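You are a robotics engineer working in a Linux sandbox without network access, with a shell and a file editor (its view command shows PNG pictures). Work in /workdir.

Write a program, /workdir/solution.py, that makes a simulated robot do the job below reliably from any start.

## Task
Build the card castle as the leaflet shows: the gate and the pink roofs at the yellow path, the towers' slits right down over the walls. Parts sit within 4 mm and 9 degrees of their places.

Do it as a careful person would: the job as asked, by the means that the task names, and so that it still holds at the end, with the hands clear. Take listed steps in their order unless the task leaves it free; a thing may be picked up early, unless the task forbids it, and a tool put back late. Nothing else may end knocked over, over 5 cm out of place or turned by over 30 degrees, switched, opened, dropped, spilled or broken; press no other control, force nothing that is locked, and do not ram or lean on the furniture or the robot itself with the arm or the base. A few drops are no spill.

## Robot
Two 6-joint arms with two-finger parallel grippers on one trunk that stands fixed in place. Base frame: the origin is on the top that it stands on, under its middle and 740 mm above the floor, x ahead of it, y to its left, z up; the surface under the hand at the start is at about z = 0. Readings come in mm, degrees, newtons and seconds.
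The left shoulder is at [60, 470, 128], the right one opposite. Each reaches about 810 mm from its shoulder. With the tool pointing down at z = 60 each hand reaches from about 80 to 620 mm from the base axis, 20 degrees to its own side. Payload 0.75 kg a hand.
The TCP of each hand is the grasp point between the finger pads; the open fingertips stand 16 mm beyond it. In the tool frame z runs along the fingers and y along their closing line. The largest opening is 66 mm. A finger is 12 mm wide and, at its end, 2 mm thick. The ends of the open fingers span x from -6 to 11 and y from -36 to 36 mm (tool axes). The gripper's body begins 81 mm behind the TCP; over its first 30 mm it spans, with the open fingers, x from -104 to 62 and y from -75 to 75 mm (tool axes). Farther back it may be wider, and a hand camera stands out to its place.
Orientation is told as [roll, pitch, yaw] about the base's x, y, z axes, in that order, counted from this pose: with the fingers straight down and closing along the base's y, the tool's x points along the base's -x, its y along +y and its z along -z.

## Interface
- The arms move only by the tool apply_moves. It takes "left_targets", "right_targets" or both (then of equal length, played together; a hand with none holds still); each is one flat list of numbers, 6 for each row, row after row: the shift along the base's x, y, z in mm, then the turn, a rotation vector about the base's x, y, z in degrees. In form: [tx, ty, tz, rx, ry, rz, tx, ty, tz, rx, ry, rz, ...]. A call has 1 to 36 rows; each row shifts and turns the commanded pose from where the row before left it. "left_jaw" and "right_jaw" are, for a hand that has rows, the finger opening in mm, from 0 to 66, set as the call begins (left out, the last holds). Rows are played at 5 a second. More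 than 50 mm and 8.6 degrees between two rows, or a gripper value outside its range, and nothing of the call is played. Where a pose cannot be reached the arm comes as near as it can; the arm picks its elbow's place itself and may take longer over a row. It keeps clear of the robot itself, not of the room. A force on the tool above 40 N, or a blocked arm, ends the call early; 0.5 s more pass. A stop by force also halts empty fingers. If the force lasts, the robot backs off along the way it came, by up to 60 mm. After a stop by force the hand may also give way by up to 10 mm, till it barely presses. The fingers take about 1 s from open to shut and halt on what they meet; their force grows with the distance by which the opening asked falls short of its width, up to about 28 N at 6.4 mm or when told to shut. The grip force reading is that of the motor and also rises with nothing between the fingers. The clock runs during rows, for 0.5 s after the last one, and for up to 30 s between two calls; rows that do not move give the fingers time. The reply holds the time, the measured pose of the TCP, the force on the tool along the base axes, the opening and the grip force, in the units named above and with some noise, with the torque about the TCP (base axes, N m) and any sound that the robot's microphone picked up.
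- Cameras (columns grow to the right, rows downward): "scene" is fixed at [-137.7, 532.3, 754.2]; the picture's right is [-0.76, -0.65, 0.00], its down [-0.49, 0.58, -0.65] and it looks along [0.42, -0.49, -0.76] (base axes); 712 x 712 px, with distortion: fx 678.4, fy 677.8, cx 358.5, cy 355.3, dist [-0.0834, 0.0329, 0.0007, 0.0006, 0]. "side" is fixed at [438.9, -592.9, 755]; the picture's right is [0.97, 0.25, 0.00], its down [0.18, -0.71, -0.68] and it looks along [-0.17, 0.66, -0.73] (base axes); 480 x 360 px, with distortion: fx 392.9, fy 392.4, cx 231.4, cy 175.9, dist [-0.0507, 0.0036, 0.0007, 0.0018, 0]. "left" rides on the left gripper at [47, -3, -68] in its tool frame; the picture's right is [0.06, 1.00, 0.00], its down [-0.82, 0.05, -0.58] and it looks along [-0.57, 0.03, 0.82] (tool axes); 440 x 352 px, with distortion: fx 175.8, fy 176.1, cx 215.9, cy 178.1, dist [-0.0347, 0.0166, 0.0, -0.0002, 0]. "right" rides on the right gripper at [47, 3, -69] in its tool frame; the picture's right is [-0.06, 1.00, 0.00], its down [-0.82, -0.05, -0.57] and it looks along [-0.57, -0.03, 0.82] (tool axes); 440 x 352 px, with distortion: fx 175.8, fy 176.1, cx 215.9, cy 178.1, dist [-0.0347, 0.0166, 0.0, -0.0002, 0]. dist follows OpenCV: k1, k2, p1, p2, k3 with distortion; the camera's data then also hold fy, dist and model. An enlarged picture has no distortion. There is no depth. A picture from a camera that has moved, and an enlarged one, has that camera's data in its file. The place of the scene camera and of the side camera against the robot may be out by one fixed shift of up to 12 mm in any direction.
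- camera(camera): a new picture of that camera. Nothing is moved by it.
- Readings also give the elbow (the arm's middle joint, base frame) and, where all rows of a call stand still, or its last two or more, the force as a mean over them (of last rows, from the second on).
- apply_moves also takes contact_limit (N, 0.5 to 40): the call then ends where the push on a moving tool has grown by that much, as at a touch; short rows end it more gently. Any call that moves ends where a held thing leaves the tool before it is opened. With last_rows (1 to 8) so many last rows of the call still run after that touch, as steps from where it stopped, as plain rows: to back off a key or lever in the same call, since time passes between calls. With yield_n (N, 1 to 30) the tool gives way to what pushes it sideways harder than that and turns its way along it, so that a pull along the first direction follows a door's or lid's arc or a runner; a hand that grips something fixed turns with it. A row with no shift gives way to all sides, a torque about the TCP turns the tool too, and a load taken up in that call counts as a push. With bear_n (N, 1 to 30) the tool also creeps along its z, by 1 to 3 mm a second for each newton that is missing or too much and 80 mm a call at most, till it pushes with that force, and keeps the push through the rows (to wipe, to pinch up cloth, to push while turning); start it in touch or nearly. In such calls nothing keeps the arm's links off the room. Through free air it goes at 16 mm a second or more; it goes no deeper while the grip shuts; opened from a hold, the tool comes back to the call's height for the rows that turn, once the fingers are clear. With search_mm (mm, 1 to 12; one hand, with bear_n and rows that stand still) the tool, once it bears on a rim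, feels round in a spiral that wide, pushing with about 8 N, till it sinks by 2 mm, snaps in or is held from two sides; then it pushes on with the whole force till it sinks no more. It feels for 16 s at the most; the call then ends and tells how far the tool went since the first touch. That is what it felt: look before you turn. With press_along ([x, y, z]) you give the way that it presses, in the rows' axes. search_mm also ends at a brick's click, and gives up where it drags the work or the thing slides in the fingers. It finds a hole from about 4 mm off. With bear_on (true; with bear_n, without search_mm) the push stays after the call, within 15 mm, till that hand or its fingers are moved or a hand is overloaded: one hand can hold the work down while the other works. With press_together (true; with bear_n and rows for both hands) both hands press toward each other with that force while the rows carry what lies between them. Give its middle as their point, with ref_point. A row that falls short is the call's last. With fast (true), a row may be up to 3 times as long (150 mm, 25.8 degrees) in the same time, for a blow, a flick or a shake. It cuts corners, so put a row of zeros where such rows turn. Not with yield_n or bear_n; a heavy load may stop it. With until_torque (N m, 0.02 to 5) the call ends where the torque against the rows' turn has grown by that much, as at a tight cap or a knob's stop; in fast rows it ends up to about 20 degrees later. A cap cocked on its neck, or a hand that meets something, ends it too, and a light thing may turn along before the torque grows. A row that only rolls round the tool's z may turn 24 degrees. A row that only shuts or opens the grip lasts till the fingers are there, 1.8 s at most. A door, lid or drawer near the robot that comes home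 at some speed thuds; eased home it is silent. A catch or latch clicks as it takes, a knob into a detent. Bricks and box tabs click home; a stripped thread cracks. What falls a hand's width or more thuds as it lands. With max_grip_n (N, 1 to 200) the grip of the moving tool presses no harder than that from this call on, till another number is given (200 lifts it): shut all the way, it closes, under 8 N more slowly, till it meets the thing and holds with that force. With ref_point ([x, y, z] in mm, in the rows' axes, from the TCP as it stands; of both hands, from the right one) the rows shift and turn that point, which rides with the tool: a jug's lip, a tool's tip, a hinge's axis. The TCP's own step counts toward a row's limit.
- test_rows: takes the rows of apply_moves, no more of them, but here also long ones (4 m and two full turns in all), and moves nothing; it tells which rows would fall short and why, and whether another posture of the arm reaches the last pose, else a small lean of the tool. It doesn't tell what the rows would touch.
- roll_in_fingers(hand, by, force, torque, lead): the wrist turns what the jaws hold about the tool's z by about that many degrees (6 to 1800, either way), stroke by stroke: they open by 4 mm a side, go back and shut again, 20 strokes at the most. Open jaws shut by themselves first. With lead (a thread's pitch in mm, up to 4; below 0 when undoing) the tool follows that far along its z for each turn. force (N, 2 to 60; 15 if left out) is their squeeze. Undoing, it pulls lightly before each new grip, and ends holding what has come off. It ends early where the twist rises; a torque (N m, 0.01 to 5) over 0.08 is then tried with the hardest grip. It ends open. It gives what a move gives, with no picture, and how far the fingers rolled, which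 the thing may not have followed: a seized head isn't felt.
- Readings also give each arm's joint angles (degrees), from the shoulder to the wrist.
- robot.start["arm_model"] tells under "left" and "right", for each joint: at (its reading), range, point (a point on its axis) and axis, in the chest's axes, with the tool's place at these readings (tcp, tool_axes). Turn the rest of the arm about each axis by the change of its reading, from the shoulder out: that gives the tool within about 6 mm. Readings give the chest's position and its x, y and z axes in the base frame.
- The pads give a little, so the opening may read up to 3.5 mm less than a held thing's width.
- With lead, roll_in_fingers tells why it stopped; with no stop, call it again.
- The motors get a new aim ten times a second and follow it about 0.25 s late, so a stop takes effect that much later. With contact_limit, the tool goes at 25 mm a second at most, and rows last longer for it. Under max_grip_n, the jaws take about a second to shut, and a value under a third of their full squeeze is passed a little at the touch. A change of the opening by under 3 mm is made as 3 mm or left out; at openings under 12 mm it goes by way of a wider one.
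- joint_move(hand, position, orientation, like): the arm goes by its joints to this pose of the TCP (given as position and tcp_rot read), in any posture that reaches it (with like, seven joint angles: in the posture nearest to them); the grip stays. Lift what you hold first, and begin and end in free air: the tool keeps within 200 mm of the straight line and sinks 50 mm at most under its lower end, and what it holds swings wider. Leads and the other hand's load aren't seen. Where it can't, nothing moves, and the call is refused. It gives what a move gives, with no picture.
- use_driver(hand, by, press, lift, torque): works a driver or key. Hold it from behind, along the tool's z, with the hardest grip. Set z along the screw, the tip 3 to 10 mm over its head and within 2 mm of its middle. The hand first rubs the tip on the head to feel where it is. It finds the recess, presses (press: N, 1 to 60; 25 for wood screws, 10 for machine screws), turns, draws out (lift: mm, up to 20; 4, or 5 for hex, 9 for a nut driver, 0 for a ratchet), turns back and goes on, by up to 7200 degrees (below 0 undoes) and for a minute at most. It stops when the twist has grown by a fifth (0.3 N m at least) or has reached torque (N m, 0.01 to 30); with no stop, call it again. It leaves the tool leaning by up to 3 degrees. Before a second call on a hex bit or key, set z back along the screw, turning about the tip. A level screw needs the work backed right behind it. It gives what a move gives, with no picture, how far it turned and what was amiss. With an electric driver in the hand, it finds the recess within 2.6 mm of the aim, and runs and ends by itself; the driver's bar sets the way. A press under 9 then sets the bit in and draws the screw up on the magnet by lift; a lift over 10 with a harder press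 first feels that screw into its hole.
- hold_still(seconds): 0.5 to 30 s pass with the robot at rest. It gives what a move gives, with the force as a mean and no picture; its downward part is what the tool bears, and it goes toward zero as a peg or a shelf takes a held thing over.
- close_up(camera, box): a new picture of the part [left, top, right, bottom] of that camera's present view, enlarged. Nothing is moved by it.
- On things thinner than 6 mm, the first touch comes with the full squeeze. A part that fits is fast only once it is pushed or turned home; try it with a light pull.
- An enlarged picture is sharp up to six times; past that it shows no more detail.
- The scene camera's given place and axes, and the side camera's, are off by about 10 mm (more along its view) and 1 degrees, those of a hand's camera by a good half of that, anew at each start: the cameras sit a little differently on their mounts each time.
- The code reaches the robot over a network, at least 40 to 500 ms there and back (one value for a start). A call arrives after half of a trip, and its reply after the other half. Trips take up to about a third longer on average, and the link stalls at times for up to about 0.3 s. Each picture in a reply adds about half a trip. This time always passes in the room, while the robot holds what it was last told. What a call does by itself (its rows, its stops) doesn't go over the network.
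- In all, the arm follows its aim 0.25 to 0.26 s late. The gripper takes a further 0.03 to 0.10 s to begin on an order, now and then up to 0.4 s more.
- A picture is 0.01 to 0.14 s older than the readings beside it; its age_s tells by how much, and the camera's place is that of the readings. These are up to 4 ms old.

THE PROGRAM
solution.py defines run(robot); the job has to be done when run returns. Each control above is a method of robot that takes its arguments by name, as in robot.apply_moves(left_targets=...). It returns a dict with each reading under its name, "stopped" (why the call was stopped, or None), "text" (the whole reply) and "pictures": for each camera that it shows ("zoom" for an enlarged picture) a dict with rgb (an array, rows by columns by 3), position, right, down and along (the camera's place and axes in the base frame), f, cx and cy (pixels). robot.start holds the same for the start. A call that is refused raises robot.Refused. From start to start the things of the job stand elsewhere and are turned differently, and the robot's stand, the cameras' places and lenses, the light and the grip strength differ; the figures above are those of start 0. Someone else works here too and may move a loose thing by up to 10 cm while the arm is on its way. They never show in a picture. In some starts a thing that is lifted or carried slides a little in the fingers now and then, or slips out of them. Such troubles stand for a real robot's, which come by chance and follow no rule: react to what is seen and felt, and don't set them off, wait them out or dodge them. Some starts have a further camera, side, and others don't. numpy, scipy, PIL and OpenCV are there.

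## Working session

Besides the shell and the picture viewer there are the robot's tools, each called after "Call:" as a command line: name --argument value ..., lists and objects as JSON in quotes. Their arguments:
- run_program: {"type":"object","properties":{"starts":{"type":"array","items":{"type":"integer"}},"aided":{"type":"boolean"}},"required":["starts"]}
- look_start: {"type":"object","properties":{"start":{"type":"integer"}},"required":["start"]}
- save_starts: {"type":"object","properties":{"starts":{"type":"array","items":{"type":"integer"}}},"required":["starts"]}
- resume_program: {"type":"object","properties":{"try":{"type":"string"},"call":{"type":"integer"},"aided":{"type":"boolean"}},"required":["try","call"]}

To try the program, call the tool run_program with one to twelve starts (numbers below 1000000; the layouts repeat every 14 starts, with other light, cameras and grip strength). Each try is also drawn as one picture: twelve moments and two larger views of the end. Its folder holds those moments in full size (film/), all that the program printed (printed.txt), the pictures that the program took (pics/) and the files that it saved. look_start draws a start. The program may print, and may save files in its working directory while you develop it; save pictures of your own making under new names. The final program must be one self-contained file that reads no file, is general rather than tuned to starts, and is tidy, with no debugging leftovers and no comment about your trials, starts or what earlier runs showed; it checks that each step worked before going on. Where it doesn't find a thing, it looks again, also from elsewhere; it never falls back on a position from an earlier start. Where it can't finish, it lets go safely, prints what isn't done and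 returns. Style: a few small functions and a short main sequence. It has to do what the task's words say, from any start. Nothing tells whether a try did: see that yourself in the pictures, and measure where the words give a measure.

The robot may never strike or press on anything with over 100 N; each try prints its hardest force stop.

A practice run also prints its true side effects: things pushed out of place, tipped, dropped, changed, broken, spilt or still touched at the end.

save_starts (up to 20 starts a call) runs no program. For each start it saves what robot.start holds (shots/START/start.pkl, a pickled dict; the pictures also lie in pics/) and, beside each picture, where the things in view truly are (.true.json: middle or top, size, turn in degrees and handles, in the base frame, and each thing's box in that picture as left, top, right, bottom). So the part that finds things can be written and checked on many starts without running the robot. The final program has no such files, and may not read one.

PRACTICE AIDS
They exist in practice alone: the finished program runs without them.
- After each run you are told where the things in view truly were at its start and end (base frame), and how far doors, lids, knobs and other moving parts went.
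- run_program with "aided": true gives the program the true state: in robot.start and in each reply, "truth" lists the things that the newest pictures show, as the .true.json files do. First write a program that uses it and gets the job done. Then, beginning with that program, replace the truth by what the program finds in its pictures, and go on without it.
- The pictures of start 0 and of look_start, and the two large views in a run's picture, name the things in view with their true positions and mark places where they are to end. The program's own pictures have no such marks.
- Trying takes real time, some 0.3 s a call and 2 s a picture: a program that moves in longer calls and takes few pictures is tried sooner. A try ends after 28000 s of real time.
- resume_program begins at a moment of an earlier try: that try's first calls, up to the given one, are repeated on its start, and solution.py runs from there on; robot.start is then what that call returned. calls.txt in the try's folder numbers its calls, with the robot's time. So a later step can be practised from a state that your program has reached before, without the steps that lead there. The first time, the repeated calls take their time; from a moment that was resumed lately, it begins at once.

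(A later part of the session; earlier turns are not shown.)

```bash
cd /workdir; cat src/e_calib.py src/f_plan.py
```

```text
# ---------------------------------------------------------------- finding out where cameras and hands truly are

def calibrate_camera(arm):
    """Find the hand camera's place on the gripper from the outline of the fingertips; whether they were seen."""
    view, fingers = arm.look(apply(arm.pose, [0, 0, 12]), 110), finger_model(arm.opening)
    view.pose, view.hand = arm.told_mount, []
    view.colour[..., 1:] = 0
    light = view.colour[..., 0].copy()
    points, out = outline(view, fingers, np.eye(4))[:2]
    shifts = grid(np.arange(-18, 19, 1.5), np.arange(-15, 16, 1.5), np.arange(-27, 28, 1.5))
    pixels = view.project(points + shifts[:, None])
    contrast = np.clip(view.sample(pixels + 5 * out, light) - view.sample(pixels - 5 * out, light), -0.6, 0.6)
    fit = max((fit_model([view], fingers, np.eye(4), [5, 5, 5, 0.5, 0.5, 0.5], reaches=(10, 6, 4, 3),
                         start=frame(at=shift)) for shift in shifts[np.argsort(-contrast.sum(1))[:6]]),
              key=lambda fit: fit.count)
    log("fingers", arm.name, gap(np.eye(4), fit.pose), fit.share, fit.count)
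    if fit.share > 0.8:
        arm.mount = inv(fit.pose) @ arm.told_mount
    return fit.share > 0.8


def calibrate_colours(arm, views):
    """Take the colour cast out of the arm's pictures, going by the table's grey, and see what its fingers hide."""
    colours = np.concatenate([view.colour[:150:4, ::4].reshape(-1, 3) for view in views])
    tints = colours[colours[:, 0] > 4.3, 1:]
    usual = np.median(tints, axis=0)
    for radius in (0.15, 0.1, 0.06, 0.04, 0.04, 0.04):
        usual = tints[np.linalg.norm(tints - usual, axis=1) < radius].mean(0)
    arm.cast = np.clip(usual - np.mean(PAINTS["table"][:2], axis=0), -0.16, 0.16)
    for view in views:
        view.colour[..., 1:] -= arm.cast
    bright = np.percentile([view.colour[1:-1, 1:-1, 0] for view in views], 85, axis=0) > 4.55
    arm.clear = cv2.erode(np.pad(bright.astype(np.float32), 1), np.ones((7, 7)))


def find_base(view):
    """The base as one picture shows it, turned by some multiple of 90 degrees; None if it isn't seen."""
    cells = grid(np.arange(-40, 481, 4), np.arange(-320, 321, 4), [FLOOR])
    pixels = view.project(cells)
    green = view.sample(pixels, likeness(view.colour, "green")) * view.holds(pixels)
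    green, best = green.reshape(131, 161).astype(np.float32), (0.0, None)
    square = grid(np.arange(-140, 141, 4), np.arange(-140, 141, 4), [0])
    for turn in range(0, 90, 3):
        ring = np.abs(square @ spin(2, turn)).max(1).reshape(71, 71)
        pattern = np.select([ring < 50, ring < 86, ring < 99, ring < 112], [-0.5, 0.3, 1, -0.8]).astype(np.float32)
        _, score, _, (column, row) = cv2.minMaxLoc(cv2.filter2D(green, -1, pattern, borderType=cv2.BORDER_CONSTANT))
        if score > best[0]:
            best = score, frame(turn * Z, cells[row * 161 + column] * [1, 1, 0])
    if best[0] < 200:
        return None
    fit = fit_model([view], BASE, best[1], [30, 30, 30, 8, 8, 8], reaches=(14, 10, 6, 4, 3))
    return fit if fit.share > 0.5 and fit.count > 120 else None


def calibrate_arms(arms, views):
    """Find the joints' offsets with which all pictures agree on one base, and return the base's pose."""
    seen = [(view, fit) for view in views for fit in [find_base(view)] if fit]
    if len(seen) < 6:
        raise Trouble("the base isn't seen")
    first = min((fit.pose for _, fit in seen), key=lambda T: sum(np.abs(T - f.pose).sum() for _, f in seen))
    first = frame(heading(first[:, 0]) * Z, first[:3, 3] * [1, 1, 0])
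    marks = []
    for view, fit in seen:
        quarters = np.round(wrap(heading(first[:, 0]) - heading(fit.pose[:, 0])) / 90)
        spread = 4 * np.linalg.inv(fit.firmness + 1e-4 * np.eye(6)) + np.diag([0.3, 0.3, 0.3, 0.1, 0.1, 0.1]) ** 2
        marks.append((view, fit.pose @ frame(90 * quarters * Z), np.linalg.cholesky(np.linalg.inv(spread)).T))
    mounts = [arm.mount for arm in arms]
    doubt = np.r_[[3] * 6 + [0.5] * 3 + [0.4] * 3, [3] * 6 + [0.5] * 3 + [0.4] * 3, 99, 99, 0.5, 99]

    def misfit(values):
        base = nudged(first, np.r_[values[24:27], 0, 0, values[27]])
        for arm, mount, own in zip(arms, mounts, values[:24].reshape(2, 12)):
            arm.offsets, arm.mount = own[:6], frame(own[9:], own[6:9]) @ mount
        misses = [weight @ gap(found, view.pose @ inv(camera_pose(view)) @ base) for view, found, weight in marks]
        return np.r_[np.concatenate(misses), values / doubt], base

    values = least_squares(lambda values: misfit(values)[0], np.zeros(28), loss="soft_l1", max_nfev=25).x
    values = least_squares(lambda values: misfit(values)[0], values, loss="cauchy", f_scale=2, max_nfev=8).x
    misses, base = misfit(values)
    log("calibration", len(views), len(seen), values.round(1), np.abs(misses[:-28]).reshape(-1, 6).max(1).round(1))
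    for view in views:
        view.pose = camera_pose(view)
        view.hand = [(view.hand[0][0], view.pose @ inv(view.arm.mount))]
    return path_first(base, views)


def camera_pose(view):
    return tool_pose(view.arm.side, view.joints + view.arm.offsets) @ view.arm.mount


def path_first(base, views):
    """The base's pose with -y toward its yellow path."""
    path = grid([-12, 0, 12], [-92, -85, -78], [FLOOR])
    turned = [base @ frame(90 * k * Z) for k in range(4)]
    return max(turned, key=lambda T: sum(likeness(v.sample(v.project(apply(T, path))), "yellow").sum() for v in views))


# ---------------------------------------------------------------- parts, grasps and free ways

class Kind:
    """A kind of part: its shape, how it is held and put in, and the tilts at which it can be left on the table."""

    def __init__(self, name, number, solids, paints, top, width, gape, turns, rests, pinches):
        self.name, self.number, self.solids, self.paints, self.top = name, number, solids, paints, top
        self.cloud, self.coarse = skin(solids), skin(solids, 12)
        self.hull = np.unique(ConvexHull(np.concatenate([s.corners for s in solids])).equations.round(4), axis=0)
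        self.width, self.gape, self.rests = width, gape, rests
        self.way_in, self.entry = (LONG_WAY, WALL_TOP) if name == "tower" else (SHORT_WAY, 8.2)
        self.alike = np.array([frame(turn * Z) for turn in turns])
        leans = (0, 4.4, -4.4, 8.8, -8.8) if name == "wall" else (0,)  # a slot leaves a wall that much play
        self.leans = np.array([frame(lean * X, 4.5 * Z) @ frame(at=-4.5 * Z) for lean in leans])
        self.grasps, self.costs, self.grazing = (np.array(column) for column in zip(*pinches))


def pinches(point, depth, turns, leans, cost=0.0, grazing=False):
    """Grasps at a point of a part, with their costs: best is a lean that shows the part to the hand camera."""
    return [(pointing(point, turn, lean) @ frame(at=[-3.5, 0, -depth]),
             cost + min(abs(lean + 22) / 22, 2.5) ** 2 + 4 * (lean > 5), grazing) for turn in turns for lean in leans]


def merlon_pinches():
    """Grasps across two merlons. In the grazing ones, for a fallen wall, the fingertips end at its far face."""
    grasps = []
    for x, turn in itertools.product((0, -22, 22), (90, 270)):
        for lean in range(-45, 46, 5):
            point = x, 0, WALL_SHOULDER + 0.6 + 1.5 * abs(np.tan(np.radians(lean)))
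            grasps += pinches(point, 16, [turn], [lean], 1.5 * (x != 0))
        for lean in [*range(-90, -30, 5), *range(35, 91, 5)]:
            cos, sin = np.cos(np.radians(lean)), abs(np.sin(np.radians(lean)))
            far = np.sign(lean * (turn - 180))
            point = x, far * (1.5 - 5 * cos), WALL_SHOULDER + 1.5 + sin * (3 / max(cos, 0.3) - 5)
            grasps += pinches(point, 16, [turn], [lean], 4 + 1.5 * (x != 0), True)
    return grasps


# The way in: heights above the seat, each with the share of the supports' offset that the part follows there.
# A tower sets leaning walls upright while their tops are in the wide mouths of its slits.
SHORT_WAY = [(height, 1) for height in (20, 16, 12, 8, 5, 2, 0)]
LONG_WAY = [*((height, 1) for height in (72, 67, 62, 58, 54, 51)), (50, 0.65), (49.5, 0.3),
            *((height, 0) for height in (49, 44, 36, 27, 18, 10, 6, 3, 0))]
ALL_ROUND = range(0, 360, 10)
WALL = Kind("wall", 4, wall_model(), ("lilac", "pale"), WALL_TOP, 33, 39, (0, 180), (-90, 90), merlon_pinches())
SIDEWAYS = [side * lean for side in (-1, 1) for lean in (75, 90, 105, 120, 135)]
TOWER = Kind("tower", 4, tower_model(), ("white", "hole", "purple"), TOWER_TOP, 44, 62, (0,), (0, 90),
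             pinches((0, 0, 80), 12, ALL_ROUND, range(-60, 61, 5))
             + [pinch for z in (65, 47, 30, 15) for pinch in pinches((0, 0, z), 12, ALL_ROUND, SIDEWAYS, (65 - z) / 8)])
BLUE, PINK = (Kind(paint + " roof", 2, roof_model(paint), (paint,), ROOF_TOP, 52, 66, ALL_ROUND,
                   (0, 0, 12, 24, 120), pinches((0, 0, 13), 12, ALL_ROUND, [*range(-70, 71, 5), *SIDEWAYS]))
              for paint in ("blue", "pink"))
KINDS = BLUE, PINK, WALL, TOWER
TUBE = TOWER.solids[:5]  # a tower without its slits and windows
WALL_LOOKALIKES = [flip @ frame(at=by * X) for flip in (np.eye(4), frame(180 * X, WALL_TOP * Z))
                   for by in (-22, -11, 0, 11, 22)]

# Where the parts belong on the base: four slots, four corners and the corners' tops, each from the path round.
PLACES = [frame(90 * k * Z) @ frame(at=at) for at in ([0, -PITCH, FLOOR], [-PITCH, -PITCH, FLOOR],
          [-PITCH, -PITCH, FLOOR + TOWER_TOP - ROOF_PLUG]) for k in range(4)]
STEPS = {"gate": [0], "wall": [1, 2, 3], "tower": [4, 5, 6, 7], "blue roof": [10, 11], "pink roof": [8, 9]}


class Part:
    """A piece of the kit, and the place in the castle that it has been built into, if any."""

    def __init__(self, kind, pose):
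        self.kind, self.pose, self.gate, self.place = kind, pose, False, None
        self.suspect = False  # whether trouble may have moved it
        self.moves = 0  # how often it has been put aside
        self.darkness, self.sure = 0.0, True  # where a tower's side has looked dark; whether that settles its turn

    @property
    def name(self):
        return "gate" if self.gate else self.kind.name

    @property
    def middle(self):
        return apply(self.pose, self.kind.top / 2 * Z)

    @property
    def tilt(self):
        return angle(self.pose[:3, 2], Z)

    @property
    def racked(self):
        return self.kind is WALL and self.place is None and self.tilt < 12 and self.pose[2, 3] < FLOOR


class Table:
    """All that is known to stand on the table."""

    BASE_CLOUD, LEAFLET_CLOUD = skin(BASE, 4), skin(LEAFLET, 8)
    ROBOT_CLOUD = skin([Solid("black", rings((56, 0), (56, 70)), traced=False),
                        Solid("black", np.r_[rings((42, 70)), rings((60, 450)) - 90 * X], traced=False)]
                       + [Solid("black", rings((r, 0), (r, z)) + shoulder(side) * [1, 1, 0], traced=False)
                          for side in (-1, 1) for r, z in ((105, 22), (100, 180))], 8)

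    def __init__(self):
        self.base, self.leaflet, self.spots, self.parts = None, None, None, []
        self.mishaps = []  # where the hands were when something went wrong
        self.rng = np.random.default_rng(0)

    def loose(self):
        return [part for part in self.parts if part.place is None]

    def built(self):
        return [part for part in self.parts if part.place is not None]

    def move_base(self, pose):
        for part in self.built():
            part.pose = pose @ inv(self.base) @ part.pose
        self.base = pose

    def work_left(self):
        """The leaflet's steps that aren't finished, each with its places that are still empty."""
        steps = [(name, [place for place in places if place not in [part.place for part in self.parts]])
                 for name, places in STEPS.items()]
        return [(name, places) for name, places in steps if places]

    def seats(self, kind, place):
        return self.base @ PLACES[place] @ kind.alike

    def is_seated(self, part, place):
        gaps = np.array([gap(seat, part.pose) for seat in self.seats(part.kind, place)])
        turn = np.linalg.norm(gaps[:, 3:], axis=1).min()
        return np.linalg.norm(gaps[0, :3]) < 3.3 and turn < (11 if part.kind is WALL else 7.5)

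    def is_on_base(self, part):
        return np.abs(apply(inv(self.base) @ part.pose, part.kind.cloud)[:, :2]).max(1).min() < 95

    def of_kind(self, kind):
        return [part for part in self.parts if part.kind is kind]

    def supports(self, place):
        """The built parts that the part for this place has to fit onto."""
        under = () if place < 4 else (place - 4, (place - 1) % 4) if place < 8 else (place - 4,)
        return [part for part in self.parts if part.place in under]

    def obstacles(self, *ignored):
        clouds = [apply(part.pose, part.kind.cloud) for part in self.parts if part not in ignored]
        clouds += [apply(pose, cloud) for pose, cloud in ((self.base, self.BASE_CLOUD), (np.eye(4), self.ROBOT_CLOUD),
                                                          (self.leaflet, self.LEAFLET_CLOUD)) if pose is not None]
        return cKDTree(np.concatenate(clouds), balanced_tree=False)

    def scenery(self, but=None, base=True):
        """What can hide a part or lie behind it in a picture."""
        racks = [(RACK, frame(heading(part.pose[:, 0]) * Z, [*part.pose[:2, 3], BOARD]))
                 for part in self.parts if part.racked and not self.is_on_base(part)]
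        parts = [(part.kind.solids, part.pose) for part in self.parts if part is not but]
        return parts + racks + [(BASE, self.base)] * base


def clearance(obstacles, poses, balls):
    """For each pose, the least room between the balls and the obstacles or the table top."""
    centres = balls[:, :3] @ np.swapaxes(poses[:, :3, :3], 1, 2) + poses[:, None, :3, 3]
    near = obstacles.query(centres, eps=0.1, distance_upper_bound=70)[0]
    return (np.minimum(near, centres[..., 2] - 2) - balls[:, 3]).min(1)


def raised(poses, heights):
    """The poses at each of these heights above themselves."""
    return np.array([frame(at=height * Z) @ poses for height in heights])


def strain(arm, poses, rise):
    """A cost for working at these poses and up to rise mm above them; infinite where the arm can't."""
    leeway = arm.leeway(raised(poses, (0, rise))).min(0)
    stretch = np.clip(75 - joint_angles(arm.side, poses)[..., 2], 0, None)
    return np.where(leeway > 0.5, np.clip(3.5 - leeway, 0, None) + (stretch / 30) ** 2, np.inf)


def misgiving(table, pose):
    """A cost for a hand's pose that is much like one at which something went wrong."""
    return sum(3 * np.exp(-np.square(gap(pose, other) / [40, 40, 120, 20, 20, 20]).sum()) for other in table.mishaps)


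def crowding(obstacles, poses, balls, grazing=False):
    """Costs for the hand's nearness to other things at these poses and on the way down to them."""
    way = raised(poses, (0, 20, 45, 70)).reshape(-1, 4, 4)
    room = clearance(obstacles, way, balls[balls[:, 2] < 5] if grazing else balls).reshape(4, -1).min(0)
    return np.where(room < 1, np.inf, np.clip(8 - room, 0, None) / 3)


def seating_costs(table, arm, part):
    """For each grasp, how awkward it is to put a part in at the easiest of the places that are left for it."""
    kind, obstacles = part.kind, table.obstacles(part)
    seats = np.concatenate([table.seats(kind, place)[:2] for place in dict(table.work_left())[part.name]])
    poses = seats[:, None] @ kind.grasps
    costs = strain(arm, poses, kind.entry + 20)
    costs[np.isfinite(costs)] += crowding(obstacles, poses[np.isfinite(costs)], hand_balls(kind.gape))
    if len(kind.alike) > 2:  # it may go in turned any way
        leans = kind.grasps[:, 2, [0, 2]].round(3) @ [1, 1e3]
        return np.array([costs[:, leans == lean].min() for lean in leans])
    return costs.min(0)


def pick_costs(arm, kind, poses):
    """For each grasp, how awkward it is to take a part that is at this pose, or at each of several."""
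    picks = poses[..., None, :, :] @ kind.grasps
    costs = kind.costs + strain(arm, picks, 60) + (np.degrees(np.arcsin(picks[..., 2, 1])) / 10) ** 2
    return np.where(picks[..., 2, 2] < -0.4, costs, np.inf)


def move_costs(arm, part, goals):
    """For each grasp and goal, how awkward it is to take the part there."""
    kind, costs = part.kind, pick_costs(arm, part.kind, part.pose)
    usable, table = np.isfinite(costs), np.full((len(costs), len(goals)), np.inf)
    table[usable] = costs[usable, None] + strain(arm, goals @ kind.grasps[usable, None], kind.entry + 20)
    return table


class Move:
    """A plan for one arm to take a part with a grasp to a goal, which may be a place in the castle."""

    def __init__(self, cost, arm, part, number, goal):
        self.cost, self.arm, self.part, self.goal, self.place = cost, arm, part, goal, None
        self.grasp, self.grazing = part.kind.grasps[number], part.kind.grazing[number]


def plan_move(table, arms, part, goals, extra=0.0):
    """The least awkward way to take the part to one of the goals without touching anything else, or None."""
    kind, obstacles, balls, known = part.kind, table.obstacles(part), hand_balls(part.kind.gape), {}

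    def crowded(pose, number):
        tool = pose @ kind.grasps[number]
        key = (tool.round(2) + 0.0).tobytes()
        if key not in known:
            known[key] = crowding(obstacles, tool, balls, kind.grazing[number])[0] + misgiving(table, tool)
        return known[key]

    costs = np.concatenate([move_costs(arm, part, goals) + extra for arm in arms])
    best = Move(np.inf, None, part, 0, None)
    for row in np.argsort(costs.min(1)):
        if costs[row].min() >= best.cost - 0.3:
            break
        side, number = divmod(row, len(kind.grasps))
        with_pick = costs[row] + crowded(part.pose, number)
        for column in np.argsort(with_pick)[:40]:
            if with_pick[column] >= best.cost - 0.1:
                break
            cost = with_pick[column] + crowded(goals[column], number)
            if cost < best.cost:
                best = Move(cost, arms[side], part, number, goals[column])
    return best if best.arm else None


def easiest_goal(table, arm, goals, extra=0.0):
    """The goal to which the arm can best take the part as it sits in the fingers, or None."""
    poses, obstacles, balls = goals @ inv(arm.held), table.obstacles(arm.part), hand_balls(arm.part.kind.gape - 4)
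    costs = (strain(arm, poses, arm.part.kind.entry + 20) + crowding(obstacles, poses, balls, arm.part.kind is WALL)
             + [np.linalg.norm(gap(arm.pose, pose)[3:]) / 200 + misgiving(table, pose) for pose in poses] + extra)
    return goals[costs.argmin()] if np.isfinite(costs).any() else None


def resting_poses(table, arms, part, count=400):
    """Poses in which a part can be left out of the way, and how awkward it is to build it in from each."""
    kind, rng = part.kind, table.rng
    obstacles = table.obstacles(part)
    room = obstacles.query(table.spots + [[20 * Z], [70 * Z]])[0].min(0)
    chosen = rng.choice(np.flatnonzero(room >= min(70 if kind is WALL else 48, np.percentile(room, 80))), count)
    tilts, roll = rng.choice(kind.rests, count), 90 - heading(part.pose[2])  # that roll keeps the same side up
    rolls = rng.normal(roll, 8, count) * (kind is not WALL)
    turned = spin(2, rng.uniform(0, 360, count)) @ spin(0, tilts) @ spin(2, rolls)
    poses = np.array([frame(R, spot - R[:, 2] * [1, 1, 0] * kind.top / 2 - (kind.coarse @ R[2]).min() * Z)
                      for R, spot in zip(turned, table.spots[chosen])])
    upending = np.where(kind.grasps[:, 2, 2] < -0.55, 6, np.inf)  # the grasps by which it can be stood up
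    onward = [(pick_costs(arm, kind, poses) + np.minimum(seating_costs(table, arm, part), upending)).min(1)
              for arm in arms]
    balls = np.insert(kind.coarse, 3, 0, axis=1)
    spare = np.min([clearance(obstacles, lifted, balls) for lifted in raised(poses, (20, 50, 80))], axis=0)
    costs = np.minimum(np.min(onward, axis=0), 20) + np.abs(tilts) / 8 + np.clip(85 - room[chosen], 0, None) / 10
    return poses, np.where(spare > 14, costs, np.inf)


def plan_aside(table, arms, part):
    return plan_move(table, arms, part, *resting_poses(table, arms, part)) if part.moves < 5 else None


def plan_building(table, arms, parts, places):
    """The easiest move in the best pairing of parts and places, or None."""
    moves = {(part, place): plan_move(table, arms, part, table.seats(part.kind, place))
             for part in parts for place in places}
    costs = {pair: move.cost if move else 30 for pair, move in moves.items()}
    pairings = [list(zip(parts, order)) for order in itertools.permutations(places, len(parts))]
    pairing = min(pairings, key=lambda pairs: sum(costs[pair] for pair in pairs))
    part, place = min(pairing, key=costs.get)
    log("costs", [(part.middle.round()[:2], [round(costs[part, p], 1) for p in places]) for part in parts])
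    if costs[part, place] < 30:
        moves[part, place].place = place
        return moves[part, place]


def possible_moves(table, arms):
    """Plans for the next move, from the most to the least wanted; None for each that can't be made."""
    name, places = table.work_left()[0]
    parts = [part for part in table.loose() if part.name == name]
    ready = [part for part in parts if part.sure or part.moves > 1]
    for part in filter(table.is_on_base, table.loose()):
        if part in ready:
            yield plan_building(table, arms, [part], places)
        yield plan_aside(table, arms, part)
    if ready:
        yield plan_building(table, arms, ready, places)
    for part in parts:
        if not part.racked:
            yield plan_aside(table, arms, part)
    for part, other in sorted(itertools.product(parts, table.loose()),
                              key=lambda pair: np.linalg.norm(pair[0].middle - pair[1].middle)):
        near = 0 < np.linalg.norm(part.middle - other.middle) < 150
        if near and other.kind is not WALL and other.moves < 2:
            yield plan_aside(table, arms, other)


def plan_route(arm, goal, obstacles, balls):
    """Joint angles that lead up, across and down to the goal; the shortest such way with room to spare."""
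    hub = joint_angles(arm.side, arm.stance(270, 250, 290, -90, 0))
    heights = np.arange(0, 221, 20)
    legs = []
    for end in (arm.pose, goal):
        poses = raised(end, heights)
        room, leeway = clearance(obstacles, poses, balls), arm.leeway(poses)
        fine = (room > min(room[0], 4) - 2) & (leeway > min(leeway[0], 0) - 0.2)
        legs.append(joint_angles(arm.side, poses[:np.r_[fine, False].argmin()]))
    best = -np.inf, None
    for via in ([], [hub]):
        for up, down in sorted(itertools.product(*(range(0, len(leg), 2) for leg in legs)), key=sum):
            corners = [legs[0][up], *via, legs[1][down]]
            if via:
                corners[1] = np.r_[hub[:5], (corners[0][5] + corners[2][5]) / 2]
            across = np.concatenate([np.linspace(a, b, int(np.abs(a - b).max() / 3) + 2)
                                     for a, b in zip(corners, corners[1:])])
            room = clearance(obstacles, tool_pose(arm.side, across), balls).min()
            if room > best[0]:
                best = room, [*legs[0][1:up + 1], *corners, corners[-1], *legs[1][:down][::-1]]
            if room > 18:
                return best[1]
    return best[1] if best[0] > 3 else None
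```

```bash
cd /workdir; cat src/f_see.py src/h_main.py
```

```text
# ---------------------------------------------------------------- finding everything on the table

class Votes:
    """For points in the room over the table, how well all pictures agree that a kind of part is there."""

    CELL, LOW, SHAPE = 6.0, np.array([-138.0, -498, -6]), np.array([108, 167, 31])

    def __init__(self, views, known):
        cells = (grid(*map(np.arange, self.SHAPE)) * self.CELL + self.LOW).astype(np.float32)
        channels = [kind.paints for kind in KINDS] + [("table",), ("wood",)]
        sums = np.zeros((len(cells), len(channels) + 2), np.float32)
        for view in (view for view in views if not view.close):
            like = {paint: likeness(view.colour, paint) for paint in PAINTS}
            *layers, ground, solid = (np.max([like[paint] for paint in paints], axis=0) for paints in
                                      channels + [("table", "wood", "green"), ("white", "lilac", "hole")])
            layers += [cv2.erode(ground * (1 - solid), np.ones((2, 2))), np.ones_like(ground)]
            ahead = np.flatnonzero(unit(cells - np.float32(view.eye)) @ np.float32(view.pose[:3, 2]) > 0.5)
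            column, row = np.clip(view.project(cells[ahead]).round().astype(int), 0, view.size - 1).T
            telling = view.arm.clear.copy()
            for part in known:
                corners = apply(part.pose, part.kind.coarse)
                if ((corners - view.eye) @ view.pose[:3, 2]).min() > 20:
                    cv2.fillConvexPoly(telling, cv2.convexHull(view.project(corners).round().astype(np.int32)), 0)
            sums[ahead] += (np.dstack(layers) * telling[..., None])[row, column]
        *shares, empty = (sums[:, :-1] / (sums[:, -1:] + 1)).T.reshape(-1, *self.SHAPE)
        self.shares = {kind: share * np.exp(-6 * empty) for kind, share in zip(KINDS, shares)}
        unseen = 0.5 / (sums[:, -1] + 1).reshape(self.SHAPE)
        self.grounds = {level: (share + unseen)[..., level] for level, share in ((1, shares[-2]), (2, shares[-1]))}
        self.cells = cells.reshape(*self.SHAPE, 3)

    def flat_spots(self):
        """Points with bare table or board all round them."""
        disc = cv2.getStructuringElement(cv2.MORPH_ELLIPSE, (11, 11))
        return np.concatenate([self.cells[:, :, level][cv2.erode(share, disc, borderValue=0) > 0.4]
                               for level, share in self.grounds.items()])

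    def at(self, kind, points):
        index = np.moveaxis((points - self.LOW) / self.CELL, -1, 0)
        return map_coordinates(self.shares[kind], index, order=1, mode="nearest")

    def erase(self, kind, pose, margin):
        """Take back the votes in and round a part."""
        near = np.linalg.norm(self.cells - pose[:3, 3], axis=-1) < 120
        self.shares[kind][near] *= outside(kind.hull, apply(inv(pose), self.cells[near])) > margin

    def scattered(self, kind, upright, rng, count=4000):
        """Random poses, standing or fallen, whose middles lie where the votes stand out."""
        share, (x, _, z) = self.shares[kind].astype(float), np.moveaxis(self.cells, -1, 0)
        salience = np.clip(gaussian_filter(share, 1.2) - gaussian_filter(share, 5), 1e-6, None) ** 2
        salience *= (np.abs(x - 175) < 250) & (np.abs(z - 7 - kind.top / 2) < 7 if upright else z < 110)
        tilts = rng.choice([0] if upright else [20, 45, 70, 90, 90, 90, 120], count)
        poses = np.tile(np.eye(4), (count, 1, 1))
        poses[:, :3, :3] = spin(2, rng.uniform(0, 360, count)) @ spin(1, tilts) @ spin(2, rng.uniform(0, 360, count))
        poses[:, :3, 3] = rng.choice(self.cells.reshape(-1, 3), count, p=salience.ravel() / salience.sum())
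        return poses @ frame(at=-kind.top / 2 * Z)

    def search(self, kind, probes, poses, freedom, rng):
        """By random steps from some poses, the one at which a shape stands out best."""
        inner, outer, outward = probes
        middle = inner.mean(0)
        for size in np.geomspace(1, 0.15, 12):
            within, without = (poses[:, None, :3, 3] + points @ np.swapaxes(poses[:, :3, :3], 1, 2)
                               for points in (inner, outer))
            open_air = poses[:, 2, :3] @ outward.T > -0.4
            merits = ((self.at(kind, within) * (within[..., 2] > -2)).mean(1)
                      - (self.at(kind, without) * open_air).sum(1) / open_air.sum(1))
            order = np.argsort(-merits)[:400]
            middles = within[order].mean(1)
            betters = np.triu(np.linalg.norm(middles[:, None] - middles, axis=2) < 40).sum(0)
            best = poses[order[betters < 4][:20]]
            poses = np.tile(best, (16, 1, 1))
            steps = rng.normal(0, size, (len(poses), 6)) * freedom * (np.arange(len(poses)) >= len(best))[:, None]
            poses[:, :3, 3] += poses[:, :3, :3] @ middle + steps[:, :3]
            poses[:, :3, :3] = Rotation.from_rotvec(steps[:, 3:], degrees=True).as_matrix() @ poses[:, :3, :3]
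            poses[:, :3, 3] -= poses[:, :3, :3] @ middle
        return best[0]


def probes_of(kind, rng, count=130):
    """Points just inside a part, points a little way outside it, and the outward direction at those."""
    points = rng.uniform(kind.cloud.min(0) - 12, kind.cloud.max(0) + 12, (8000, 3))
    height = outside(kind.hull, points)
    inner, outer = points[np.abs(height + 3) < 3.5][:count], points[np.abs(height - 8) < 3][:count]
    return inner, outer, kind.hull[(outer @ kind.hull[:, :3].T + kind.hull[:, 3]).argmax(1), :3]


def views_of(views, point, count=6):
    """The views that show a point largest."""
    def shows(view):
        pixels = view.project(point + 25 * np.r_[np.eye(3), -np.eye(3)])
        clear = view.holds(pixels) if view.close else view.sample(pixels, view.arm.clear)
        return (point - view.eye) @ view.pose[:3, 2] > 0 and clear.mean() > 0.8

    return sorted(filter(shows, views), key=lambda view: np.linalg.norm(point - view.eye) / view.focal[0])[:count]


def find_leaflet(views, votes, rng):
    """The pose of the leaflet, as a thing to keep clear of: a white slope with green in its pictures."""
    inner = grid([16, 30], np.arange(-200, 201, 20), [12])
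    outer = np.r_[grid([-8], np.arange(-200, 201, 20), [12]), grid(np.arange(16, 40, 4), [-226, 226], [12, 18])]
    best = 3, None
    for ahead in (0, 180):
        poses = np.array([frame((ahead + turn) * Z) @ frame(at=[far, aside, 0]) for turn, far, aside in
                          grid(np.arange(-28, 29, 4), np.arange(50, 480, 10), np.arange(-200, 201, 25))])
        pose = votes.search(TOWER, (inner, outer, 0 * outer), poses, [5, 15, 0, 0, 0, 2], rng)
        near, green = views_of(views, pose[:3, 3], 12), 0
        for view in near:
            pixels = view.project(apply(pose, Table.LEAFLET_CLOUD))
            green += (likeness(view.sample(pixels), "green") > 0.5) @ view.sample(pixels, view.arm.clear) / len(near)
        if green > best[0]:
            best = green, fit_model(near, LEAFLET, pose, [6, 10, 1, 0.5, 0.5, 2], reaches=(10, 6, 4)).pose
    return best[1]


def resting_spots(table, arms, spots):
    """Of some bare spots, those in easy reach that are surely on the table, but not in the walls' rack."""
    things = table.obstacles().data
    things = things[things[:, 2] < 20, :2]
    spots = spots[((spots[:, :2] > things.min(0) + 40) & (spots[:, :2] < things.max(0) - 40)).all(1)]
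    for wall in table.of_kind(WALL):
        spots = spots[(np.abs(apply(inv(wall.pose), spots)[:, :2]) > [70, 45]).any(1)]
    hands = np.array([frame(TOOL_DOWN, spot + 40 * Z) for spot in spots])
    return spots[np.max([arm.leeway(hands) for arm in arms], axis=0) > 2]


def find_slits(table, views, tower):
    """Turn the tower's pose about its axis, or end over end, till slits and windows lie where it has looked dark."""
    turns, heights = np.meshgrid(np.arange(0, 360, 3), np.arange(5.5, 90, 4), indexing="ij")
    outward, scenery = spin(2, turns)[..., 0], table.scenery(but=tower)
    marks = (((np.abs(wrap(turns)) < 4) | (np.abs(turns - 90) < 4)) & (heights < SLIT_TOP)
             | (np.abs(turns - 225) < 13) & (np.abs(np.abs(heights - 55) - 17) < 8))
    fresh = np.zeros(turns.shape)
    for view in views:
        pose = fit_model([view], TUBE, tower.pose, [2, 2, 2, 1, 1, 1], scenery, (4, 3)).pose
        points = apply(pose, TOWER_RADIUS * outward + heights[..., None] * Z)
        rays, pixels = unit(points - view.eye), view.project(points)
        first = cast_rays([(TUBE, pose), *scenery, *view.hand], view.eye, rays.reshape(-1, 3))[0].reshape(turns.shape)
        facing = -(unit(rays @ pose[:3, :3] * [1, 1, 0.6]) * outward).sum(-1)
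        seen = (first == 0) & view.holds(pixels) & (facing > 0.3)
        light = view.sample(pixels)[..., 0] * seen
        dark = np.ma.array(np.sort(light, axis=1)[:, -4:-3] - light, mask=~seen)
        dark = np.clip((dark - np.ma.median(dark, axis=0)).filled(0), 0, 0.6)
        dark = np.max([0.8 * np.roll(dark, 1, 0), dark, 0.8 * np.roll(dark, -1, 0)], axis=0)
        weight = seen * (seen.sum(1, keepdims=True) > 11) * np.minimum(facing / 0.3 - 1, 1)
        fresh += (dark - 0.2) * weight * (1 if view.close else 0.5)
    both = np.array([tower.darkness + 0 * fresh, fresh])
    choices = {(step, way): np.roll(both, -step - (way < 0), 1)[:, ::way, ::way]
               for step in range(len(turns)) for way in (1, -1)}
    scores = {key: maps[:, marks].sum() for key, maps in choices.items()}
    step, way = max(scores, key=scores.get)
    rival = max(score for (s, w), score in scores.items() if w != way or abs(wrap(3 * (s - step))) > 20)
    tower.sure, (old, fresh) = scores[step, way] > rival + 6, choices[step, way]
    fine = max(range(-8, 9), key=lambda k: np.roll(np.maximum(fresh, 0) + 0.15 * old, -k, 0)[marks].sum())
    log("slits", scores[step, way], rival, step, way, fine)
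    tower.darkness = old + np.roll(fresh, -fine, 0)
    over = np.eye(4) if way > 0 else frame(180 * X, TOWER_TOP * Z)
    tower.pose = tower.pose @ frame(3 * step * Z) @ over @ frame(3 * fine * Z)


def confirm(table, views, part, doubt):
    """Fit a part to the pictures from its rough pose, trying the poses in which it would look much the same."""
    kind, scenery, rough = part.kind, table.scenery(but=part), TUBE if part.kind is TOWER else part.kind.solids
    fit = fit_model(views, rough, part.pose, doubt, scenery, (16, 8, 4) if views and views[0].close else (10, 6, 4))
    for view in views:
        if view.close:  # it shows more than the arm knows of its own pose
            view.move(fit.pose @ inv(fit_model([view], rough, fit.pose, [2, 2, 2, 0.5, 0.5, 0.5], scenery).pose))
    part.pose = fit.pose
    if fit.share > 0.25 and kind is TOWER:
        find_slits(table, views, part)
    for _ in range(2 if fit.share > 0.25 and kind is WALL else 0):
        part.pose = max((fit_model(views, kind.solids, part.pose @ change, doubt / 2, scenery, (4,))
                         for change in WALL_LOOKALIKES[:5 if part.tilt < 20 else None]),
                        key=lambda fit: fit.count * fit.share).pose
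    fit = fit_model(views, kind.solids, part.pose, doubt, scenery, (6, 4, 3))
    part.pose = fit.pose
    return fit


def is_same(part, other):
    """Whether two parts of a kind are really one."""
    across = np.abs(apply(inv(part.pose) @ other.pose, other.kind.coarse)[:, 1]).mean()
    apart = np.linalg.norm(part.middle - other.middle)
    return part.kind is other.kind and (apart < 50 and across < 6 if part.kind is WALL else apart < 15)


def overlaps(table, part):
    """Whether a part would reach into the table top, the base or another part."""
    points = apply(part.pose, part.kind.coarse)
    hulls = [(other.kind.hull, other.pose) for other in table.parts] + [(BASE[0].planes, table.base)]
    return (points[:, 2].min() < -7 or any(is_same(other, part) for other in table.parts)
            or any((outside(hull, apply(inv(pose), points)) < -5).mean() > 0.03 for hull, pose in hulls))


def guesses_for(table, votes, kind):
    """Rough poses, one by one, at which a missing part may be: standing ones first, then those that lie anyhow."""
    share, rng, tried = votes.shares[kind], table.rng, []
    for name, places in table.work_left()[:1]:
        if table.built() and name == kind.name:
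            yield from (table.base @ PLACES[place] @ lean for place in places for lean in kind.leans)
    for upright, tries in ((True, 3 + kind.number), (False, 12)):
        votes.shares[kind] = share.copy()
        for _ in range(tries):
            for part in table.parts:
                if kind is WALL and part.racked and part not in tried:
                    tried.append(part)
                    yield from (part.pose @ frame(at=side * RACK_PITCH * Y) for side in (-1, 1))
                if part.kind is kind:
                    votes.erase(kind, part.pose, 15)
            freedom = [6, 6, 0, 0, 0, 10] if upright else [6, 6, 6, 10, 10, 10]
            pose = votes.search(kind, probes_of(kind, rng), votes.scattered(kind, upright, rng), freedom, rng)
            yield pose
            votes.erase(kind, pose, 0)
    for wall, side, tilt in itertools.product(table.of_kind(WALL) * (kind is WALL), (-1, 1), (15, 25, 38, 55)):
        if wall.tilt < 12:  # leaning against another wall
            yield wall.pose @ frame(side * tilt * X, side * (3 + 60 * np.sin(np.radians(tilt))) * Y)


def find_parts(table, views, votes):
    """Add the parts that the table lacks, as far as the pictures show them; those that need a closer look."""
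    possible, doubtful = outside(BASE[0].planes, apply(inv(table.base), votes.cells)) > 4, []
    if table.leaflet is not None:
        cells = apply(inv(table.leaflet), votes.cells)
        possible &= (cells[..., 0] < 0.47 * cells[..., 2]) | (np.abs(cells[..., 1]) > 230)
    for kind in KINDS:
        votes.shares[kind] *= possible
        for pose in guesses_for(table, votes, kind) if len(table.of_kind(kind)) < kind.number else []:
            part = Part(kind, pose)
            if any(is_same(other, part) for other in table.parts):
                continue
            doubt = [10, 10, 3, 1.5, 1.5, 15] if kind is WALL and part.tilt < 10 else [10, 10, 10, 15, 15, 15]
            fit = confirm(table, views_of(views, part.middle), part, np.array(doubt))
            good = fit.share > (0.48 if kind is WALL and part.tilt < 10 else 0.58) and fit.count > 60 and not overlaps(table, part)
            log("  found" if good else "  not", kind.name, part.middle.round(), round(part.tilt), 0, fit.share, fit.count)
            if good:
                table.parts.append(part)
                if kind is TOWER or fit.share < 0.6 or part.tilt > 30 or table.is_on_base(part):
                    doubtful.append(part)
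                if len(table.of_kind(kind)) == kind.number:
                    break
    return doubtful


def door_darkness(table, views, wall):
    """By how much the wall's faces are darker where a gate has its door than to the sides of that."""
    points, lights = apply(wall.pose, grid([-30, -7, 7, 30], [0], [18, 22, 26])), []
    for view in views_of(views, wall.middle, 10):
        scene = [(WALL.solids, wall.pose), *table.scenery(but=wall)]
        number = cast_rays(scene, view.eye, unit(points - view.eye))[0].reshape(4, 3)
        light = view.sample(view.project(points))[:, 0].reshape(4, 3)
        if abs(unit(wall.middle - view.eye) @ wall.pose[:3, 1]) > 0.15:
            lights += list(([1, -1, -1, 1] @ light / 2)[(number == 0).all(0)])
    return np.median(lights) if lights else 0.0


# ---------------------------------------------------------------- looking over the table, and the job itself

PATIENCE = 7  # how many troubles to bear at one stage of the castle

# Stances (x, y, z, turn, lean) to take pictures from; the low ones are for the empty base only.
REST = 280, 450, 300, 0, 0
HIGH_TOUR = [(330, 420, 290, -140, -5), (340, 260, 290, -175, -10), (330, 90, 290, -160, 0),
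             PARKED, (330, 130, 290, -60, 0), (250, 330, 300, -20, -5), (200, 150, 300, 0, -10),
             (220, 130, 280, 65, -10), (160, 210, 290, 90, -5), (150, 260, 280, -140, -15)]
LOW_TOUR = [(210, 400, 300, -90, 0), (210, 290, 300, -90, 10), (200, 300, 260, -180, 0), (200, 150, 260, -180, 0),
            (170, 0, 190, -180, -25), (190, -20, 180, -90, -25), (210, 170, 290, -90, 10), (140, 20, 180, 0, 30),
            (190, -10, 180, 30, 18)]


def tour(arm, stances, jitter=np.zeros(5)):
    views = []
    for stance in stances:
        with contextlib.suppress(Trouble):
            arm.swing(arm.stance(*stance + jitter))
        views.append(arm.look())
    arm.swing(arm.stance(*REST))
    return views


def get_bearings(table, arms):
    """Calibrate cameras and arms on the base; the pictures taken for that."""
    views = []
    for arm in arms:
        x, y, z = arm.pose[:3, 3]
        arm.glide(shifted(arm.pose, [min(x, 330) - x, 0, max(0, 280 - z) * (abs(y) > 200)]), 40)
        arm.swing(arm.stance(*REST), jaw=66)
    for arm in arms:
        for stance in LOW_TOUR[:4]:
            arm.swing(arm.stance(*stance))
            if calibrate_camera(arm):
                break
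        own = tour(arm, LOW_TOUR) + tour(arm, HIGH_TOUR)
        calibrate_colours(arm, own)
        views += own
    table.base = calibrate_arms(arms, views)
    return views


def look_again(table, arms):
    """New pictures of the whole table, from stances a little off the earlier ones."""
    inspect(table, arms)
    for arm in arms:
        arm.swing(arm.stance(*REST), jaw=66)
    jitter = table.rng.uniform([-10, 0, 0, -15, -6], [10, 25, 15, 15, 6])
    views = [view for arm in arms for view in tour(arm, HIGH_TOUR, jitter)]
    near, scenery = views_of(views, table.base[:3, 3], 8), table.scenery(base=False)
    fit = fit_model(near, BASE, table.base, [6, 6, 2, 0.3, 0.3, 2], scenery, (10, 5, 3))
    log("base again", gap(table.base, fit.pose), fit.share)
    if fit.share < 0.55:
        fits = [fit_model(near, BASE, found.pose, [9, 9, 9, 3, 3, 3]) for found in map(find_base, near) if found]
        if not fits:
            raise Trouble("the base isn't seen")
        fit = max(fits, key=lambda fit: fit.count)
        fit.pose = path_first(fit.pose, views)
    table.move_base(fit.pose)
    return views


def take_stock(table, arms, views):
    """Find out from the pictures where every part is, and which ones sit in their places."""
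    log("survey", snapshot(table, views))
    doubtful = []
    for part in table.loose():
        fit = fit_model(views_of(views, part.middle), part.kind.solids, part.pose, [4, 4, 4, 3, 3, 3],
                        table.scenery(but=part), (4, 3))
        log("known", part.name, part.middle.round(), gap(part.pose, fit.pose), fit.share)
        if fit.share < 0.45 or np.abs(gap(part.pose, fit.pose)).max() > 10:
            table.parts.remove(part)
        elif fit.share < 0.6 or part.suspect:
            doubtful.append(part)
    votes = Votes(views, table.parts)
    if table.leaflet is None:
        table.leaflet = find_leaflet(views, votes, table.rng)
    for part in doubtful + find_parts(table, views, votes):
        study(table, arms, views, part)
    walls = table.of_kind(WALL)
    if walls and not any(wall.gate for wall in walls):
        darkness = [door_darkness(table, views, wall) for wall in walls]
        log("doors", darkness)
        walls[np.argmax(darkness)].gate = max(darkness) > 0.3
    if table.spots is None:
        table.spots = resting_spots(table, arms, Votes(views, table.parts).flat_spots())
    for name, places in table.work_left():
        for part, place in itertools.product(table.loose(), places):
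            if part.name == name and table.is_seated(part, place):
                part.place = place
    log("stock", [(p.name, p.middle.round(), round(p.tilt), p.place) for p in table.parts], len(table.spots))


def run(robot):
    table, arms = Table(), [Arm(robot, name) for name in ("left", "right")]
    troubles = []  # for each, how many parts had been built in
    while troubles.count(len(table.built())) < PATIENCE:
        try:
            take_stock(table, arms, get_bearings(table, arms) if table.base is None else look_again(table, arms))
            if len(table.parts) < len(PLACES) and troubles.count(len(table.built())) < 3:
                raise Trouble("not all parts are seen")
            while table.work_left():
                make_move(table, arms)
            if not inspect(table, arms):
                raise Trouble("not all that is built sits in its place")
            print("The castle is built.")
            return
        except (Trouble, robot.Refused) as trouble:
            print(f"Looking again: {trouble}.")
            log("!! TROUBLE", trouble, len(REC))
            troubles.append(len(table.built()))
            table.mishaps += [arm.pose for arm in arms]
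            for arm in arms:
                with contextlib.suppress(Trouble, robot.Refused):
                    free_hand(table, arms, arm)
    print("Not done:", ", ".join(f"{len(places)} x {name}" for name, places in table.work_left()) or "the last check")
```

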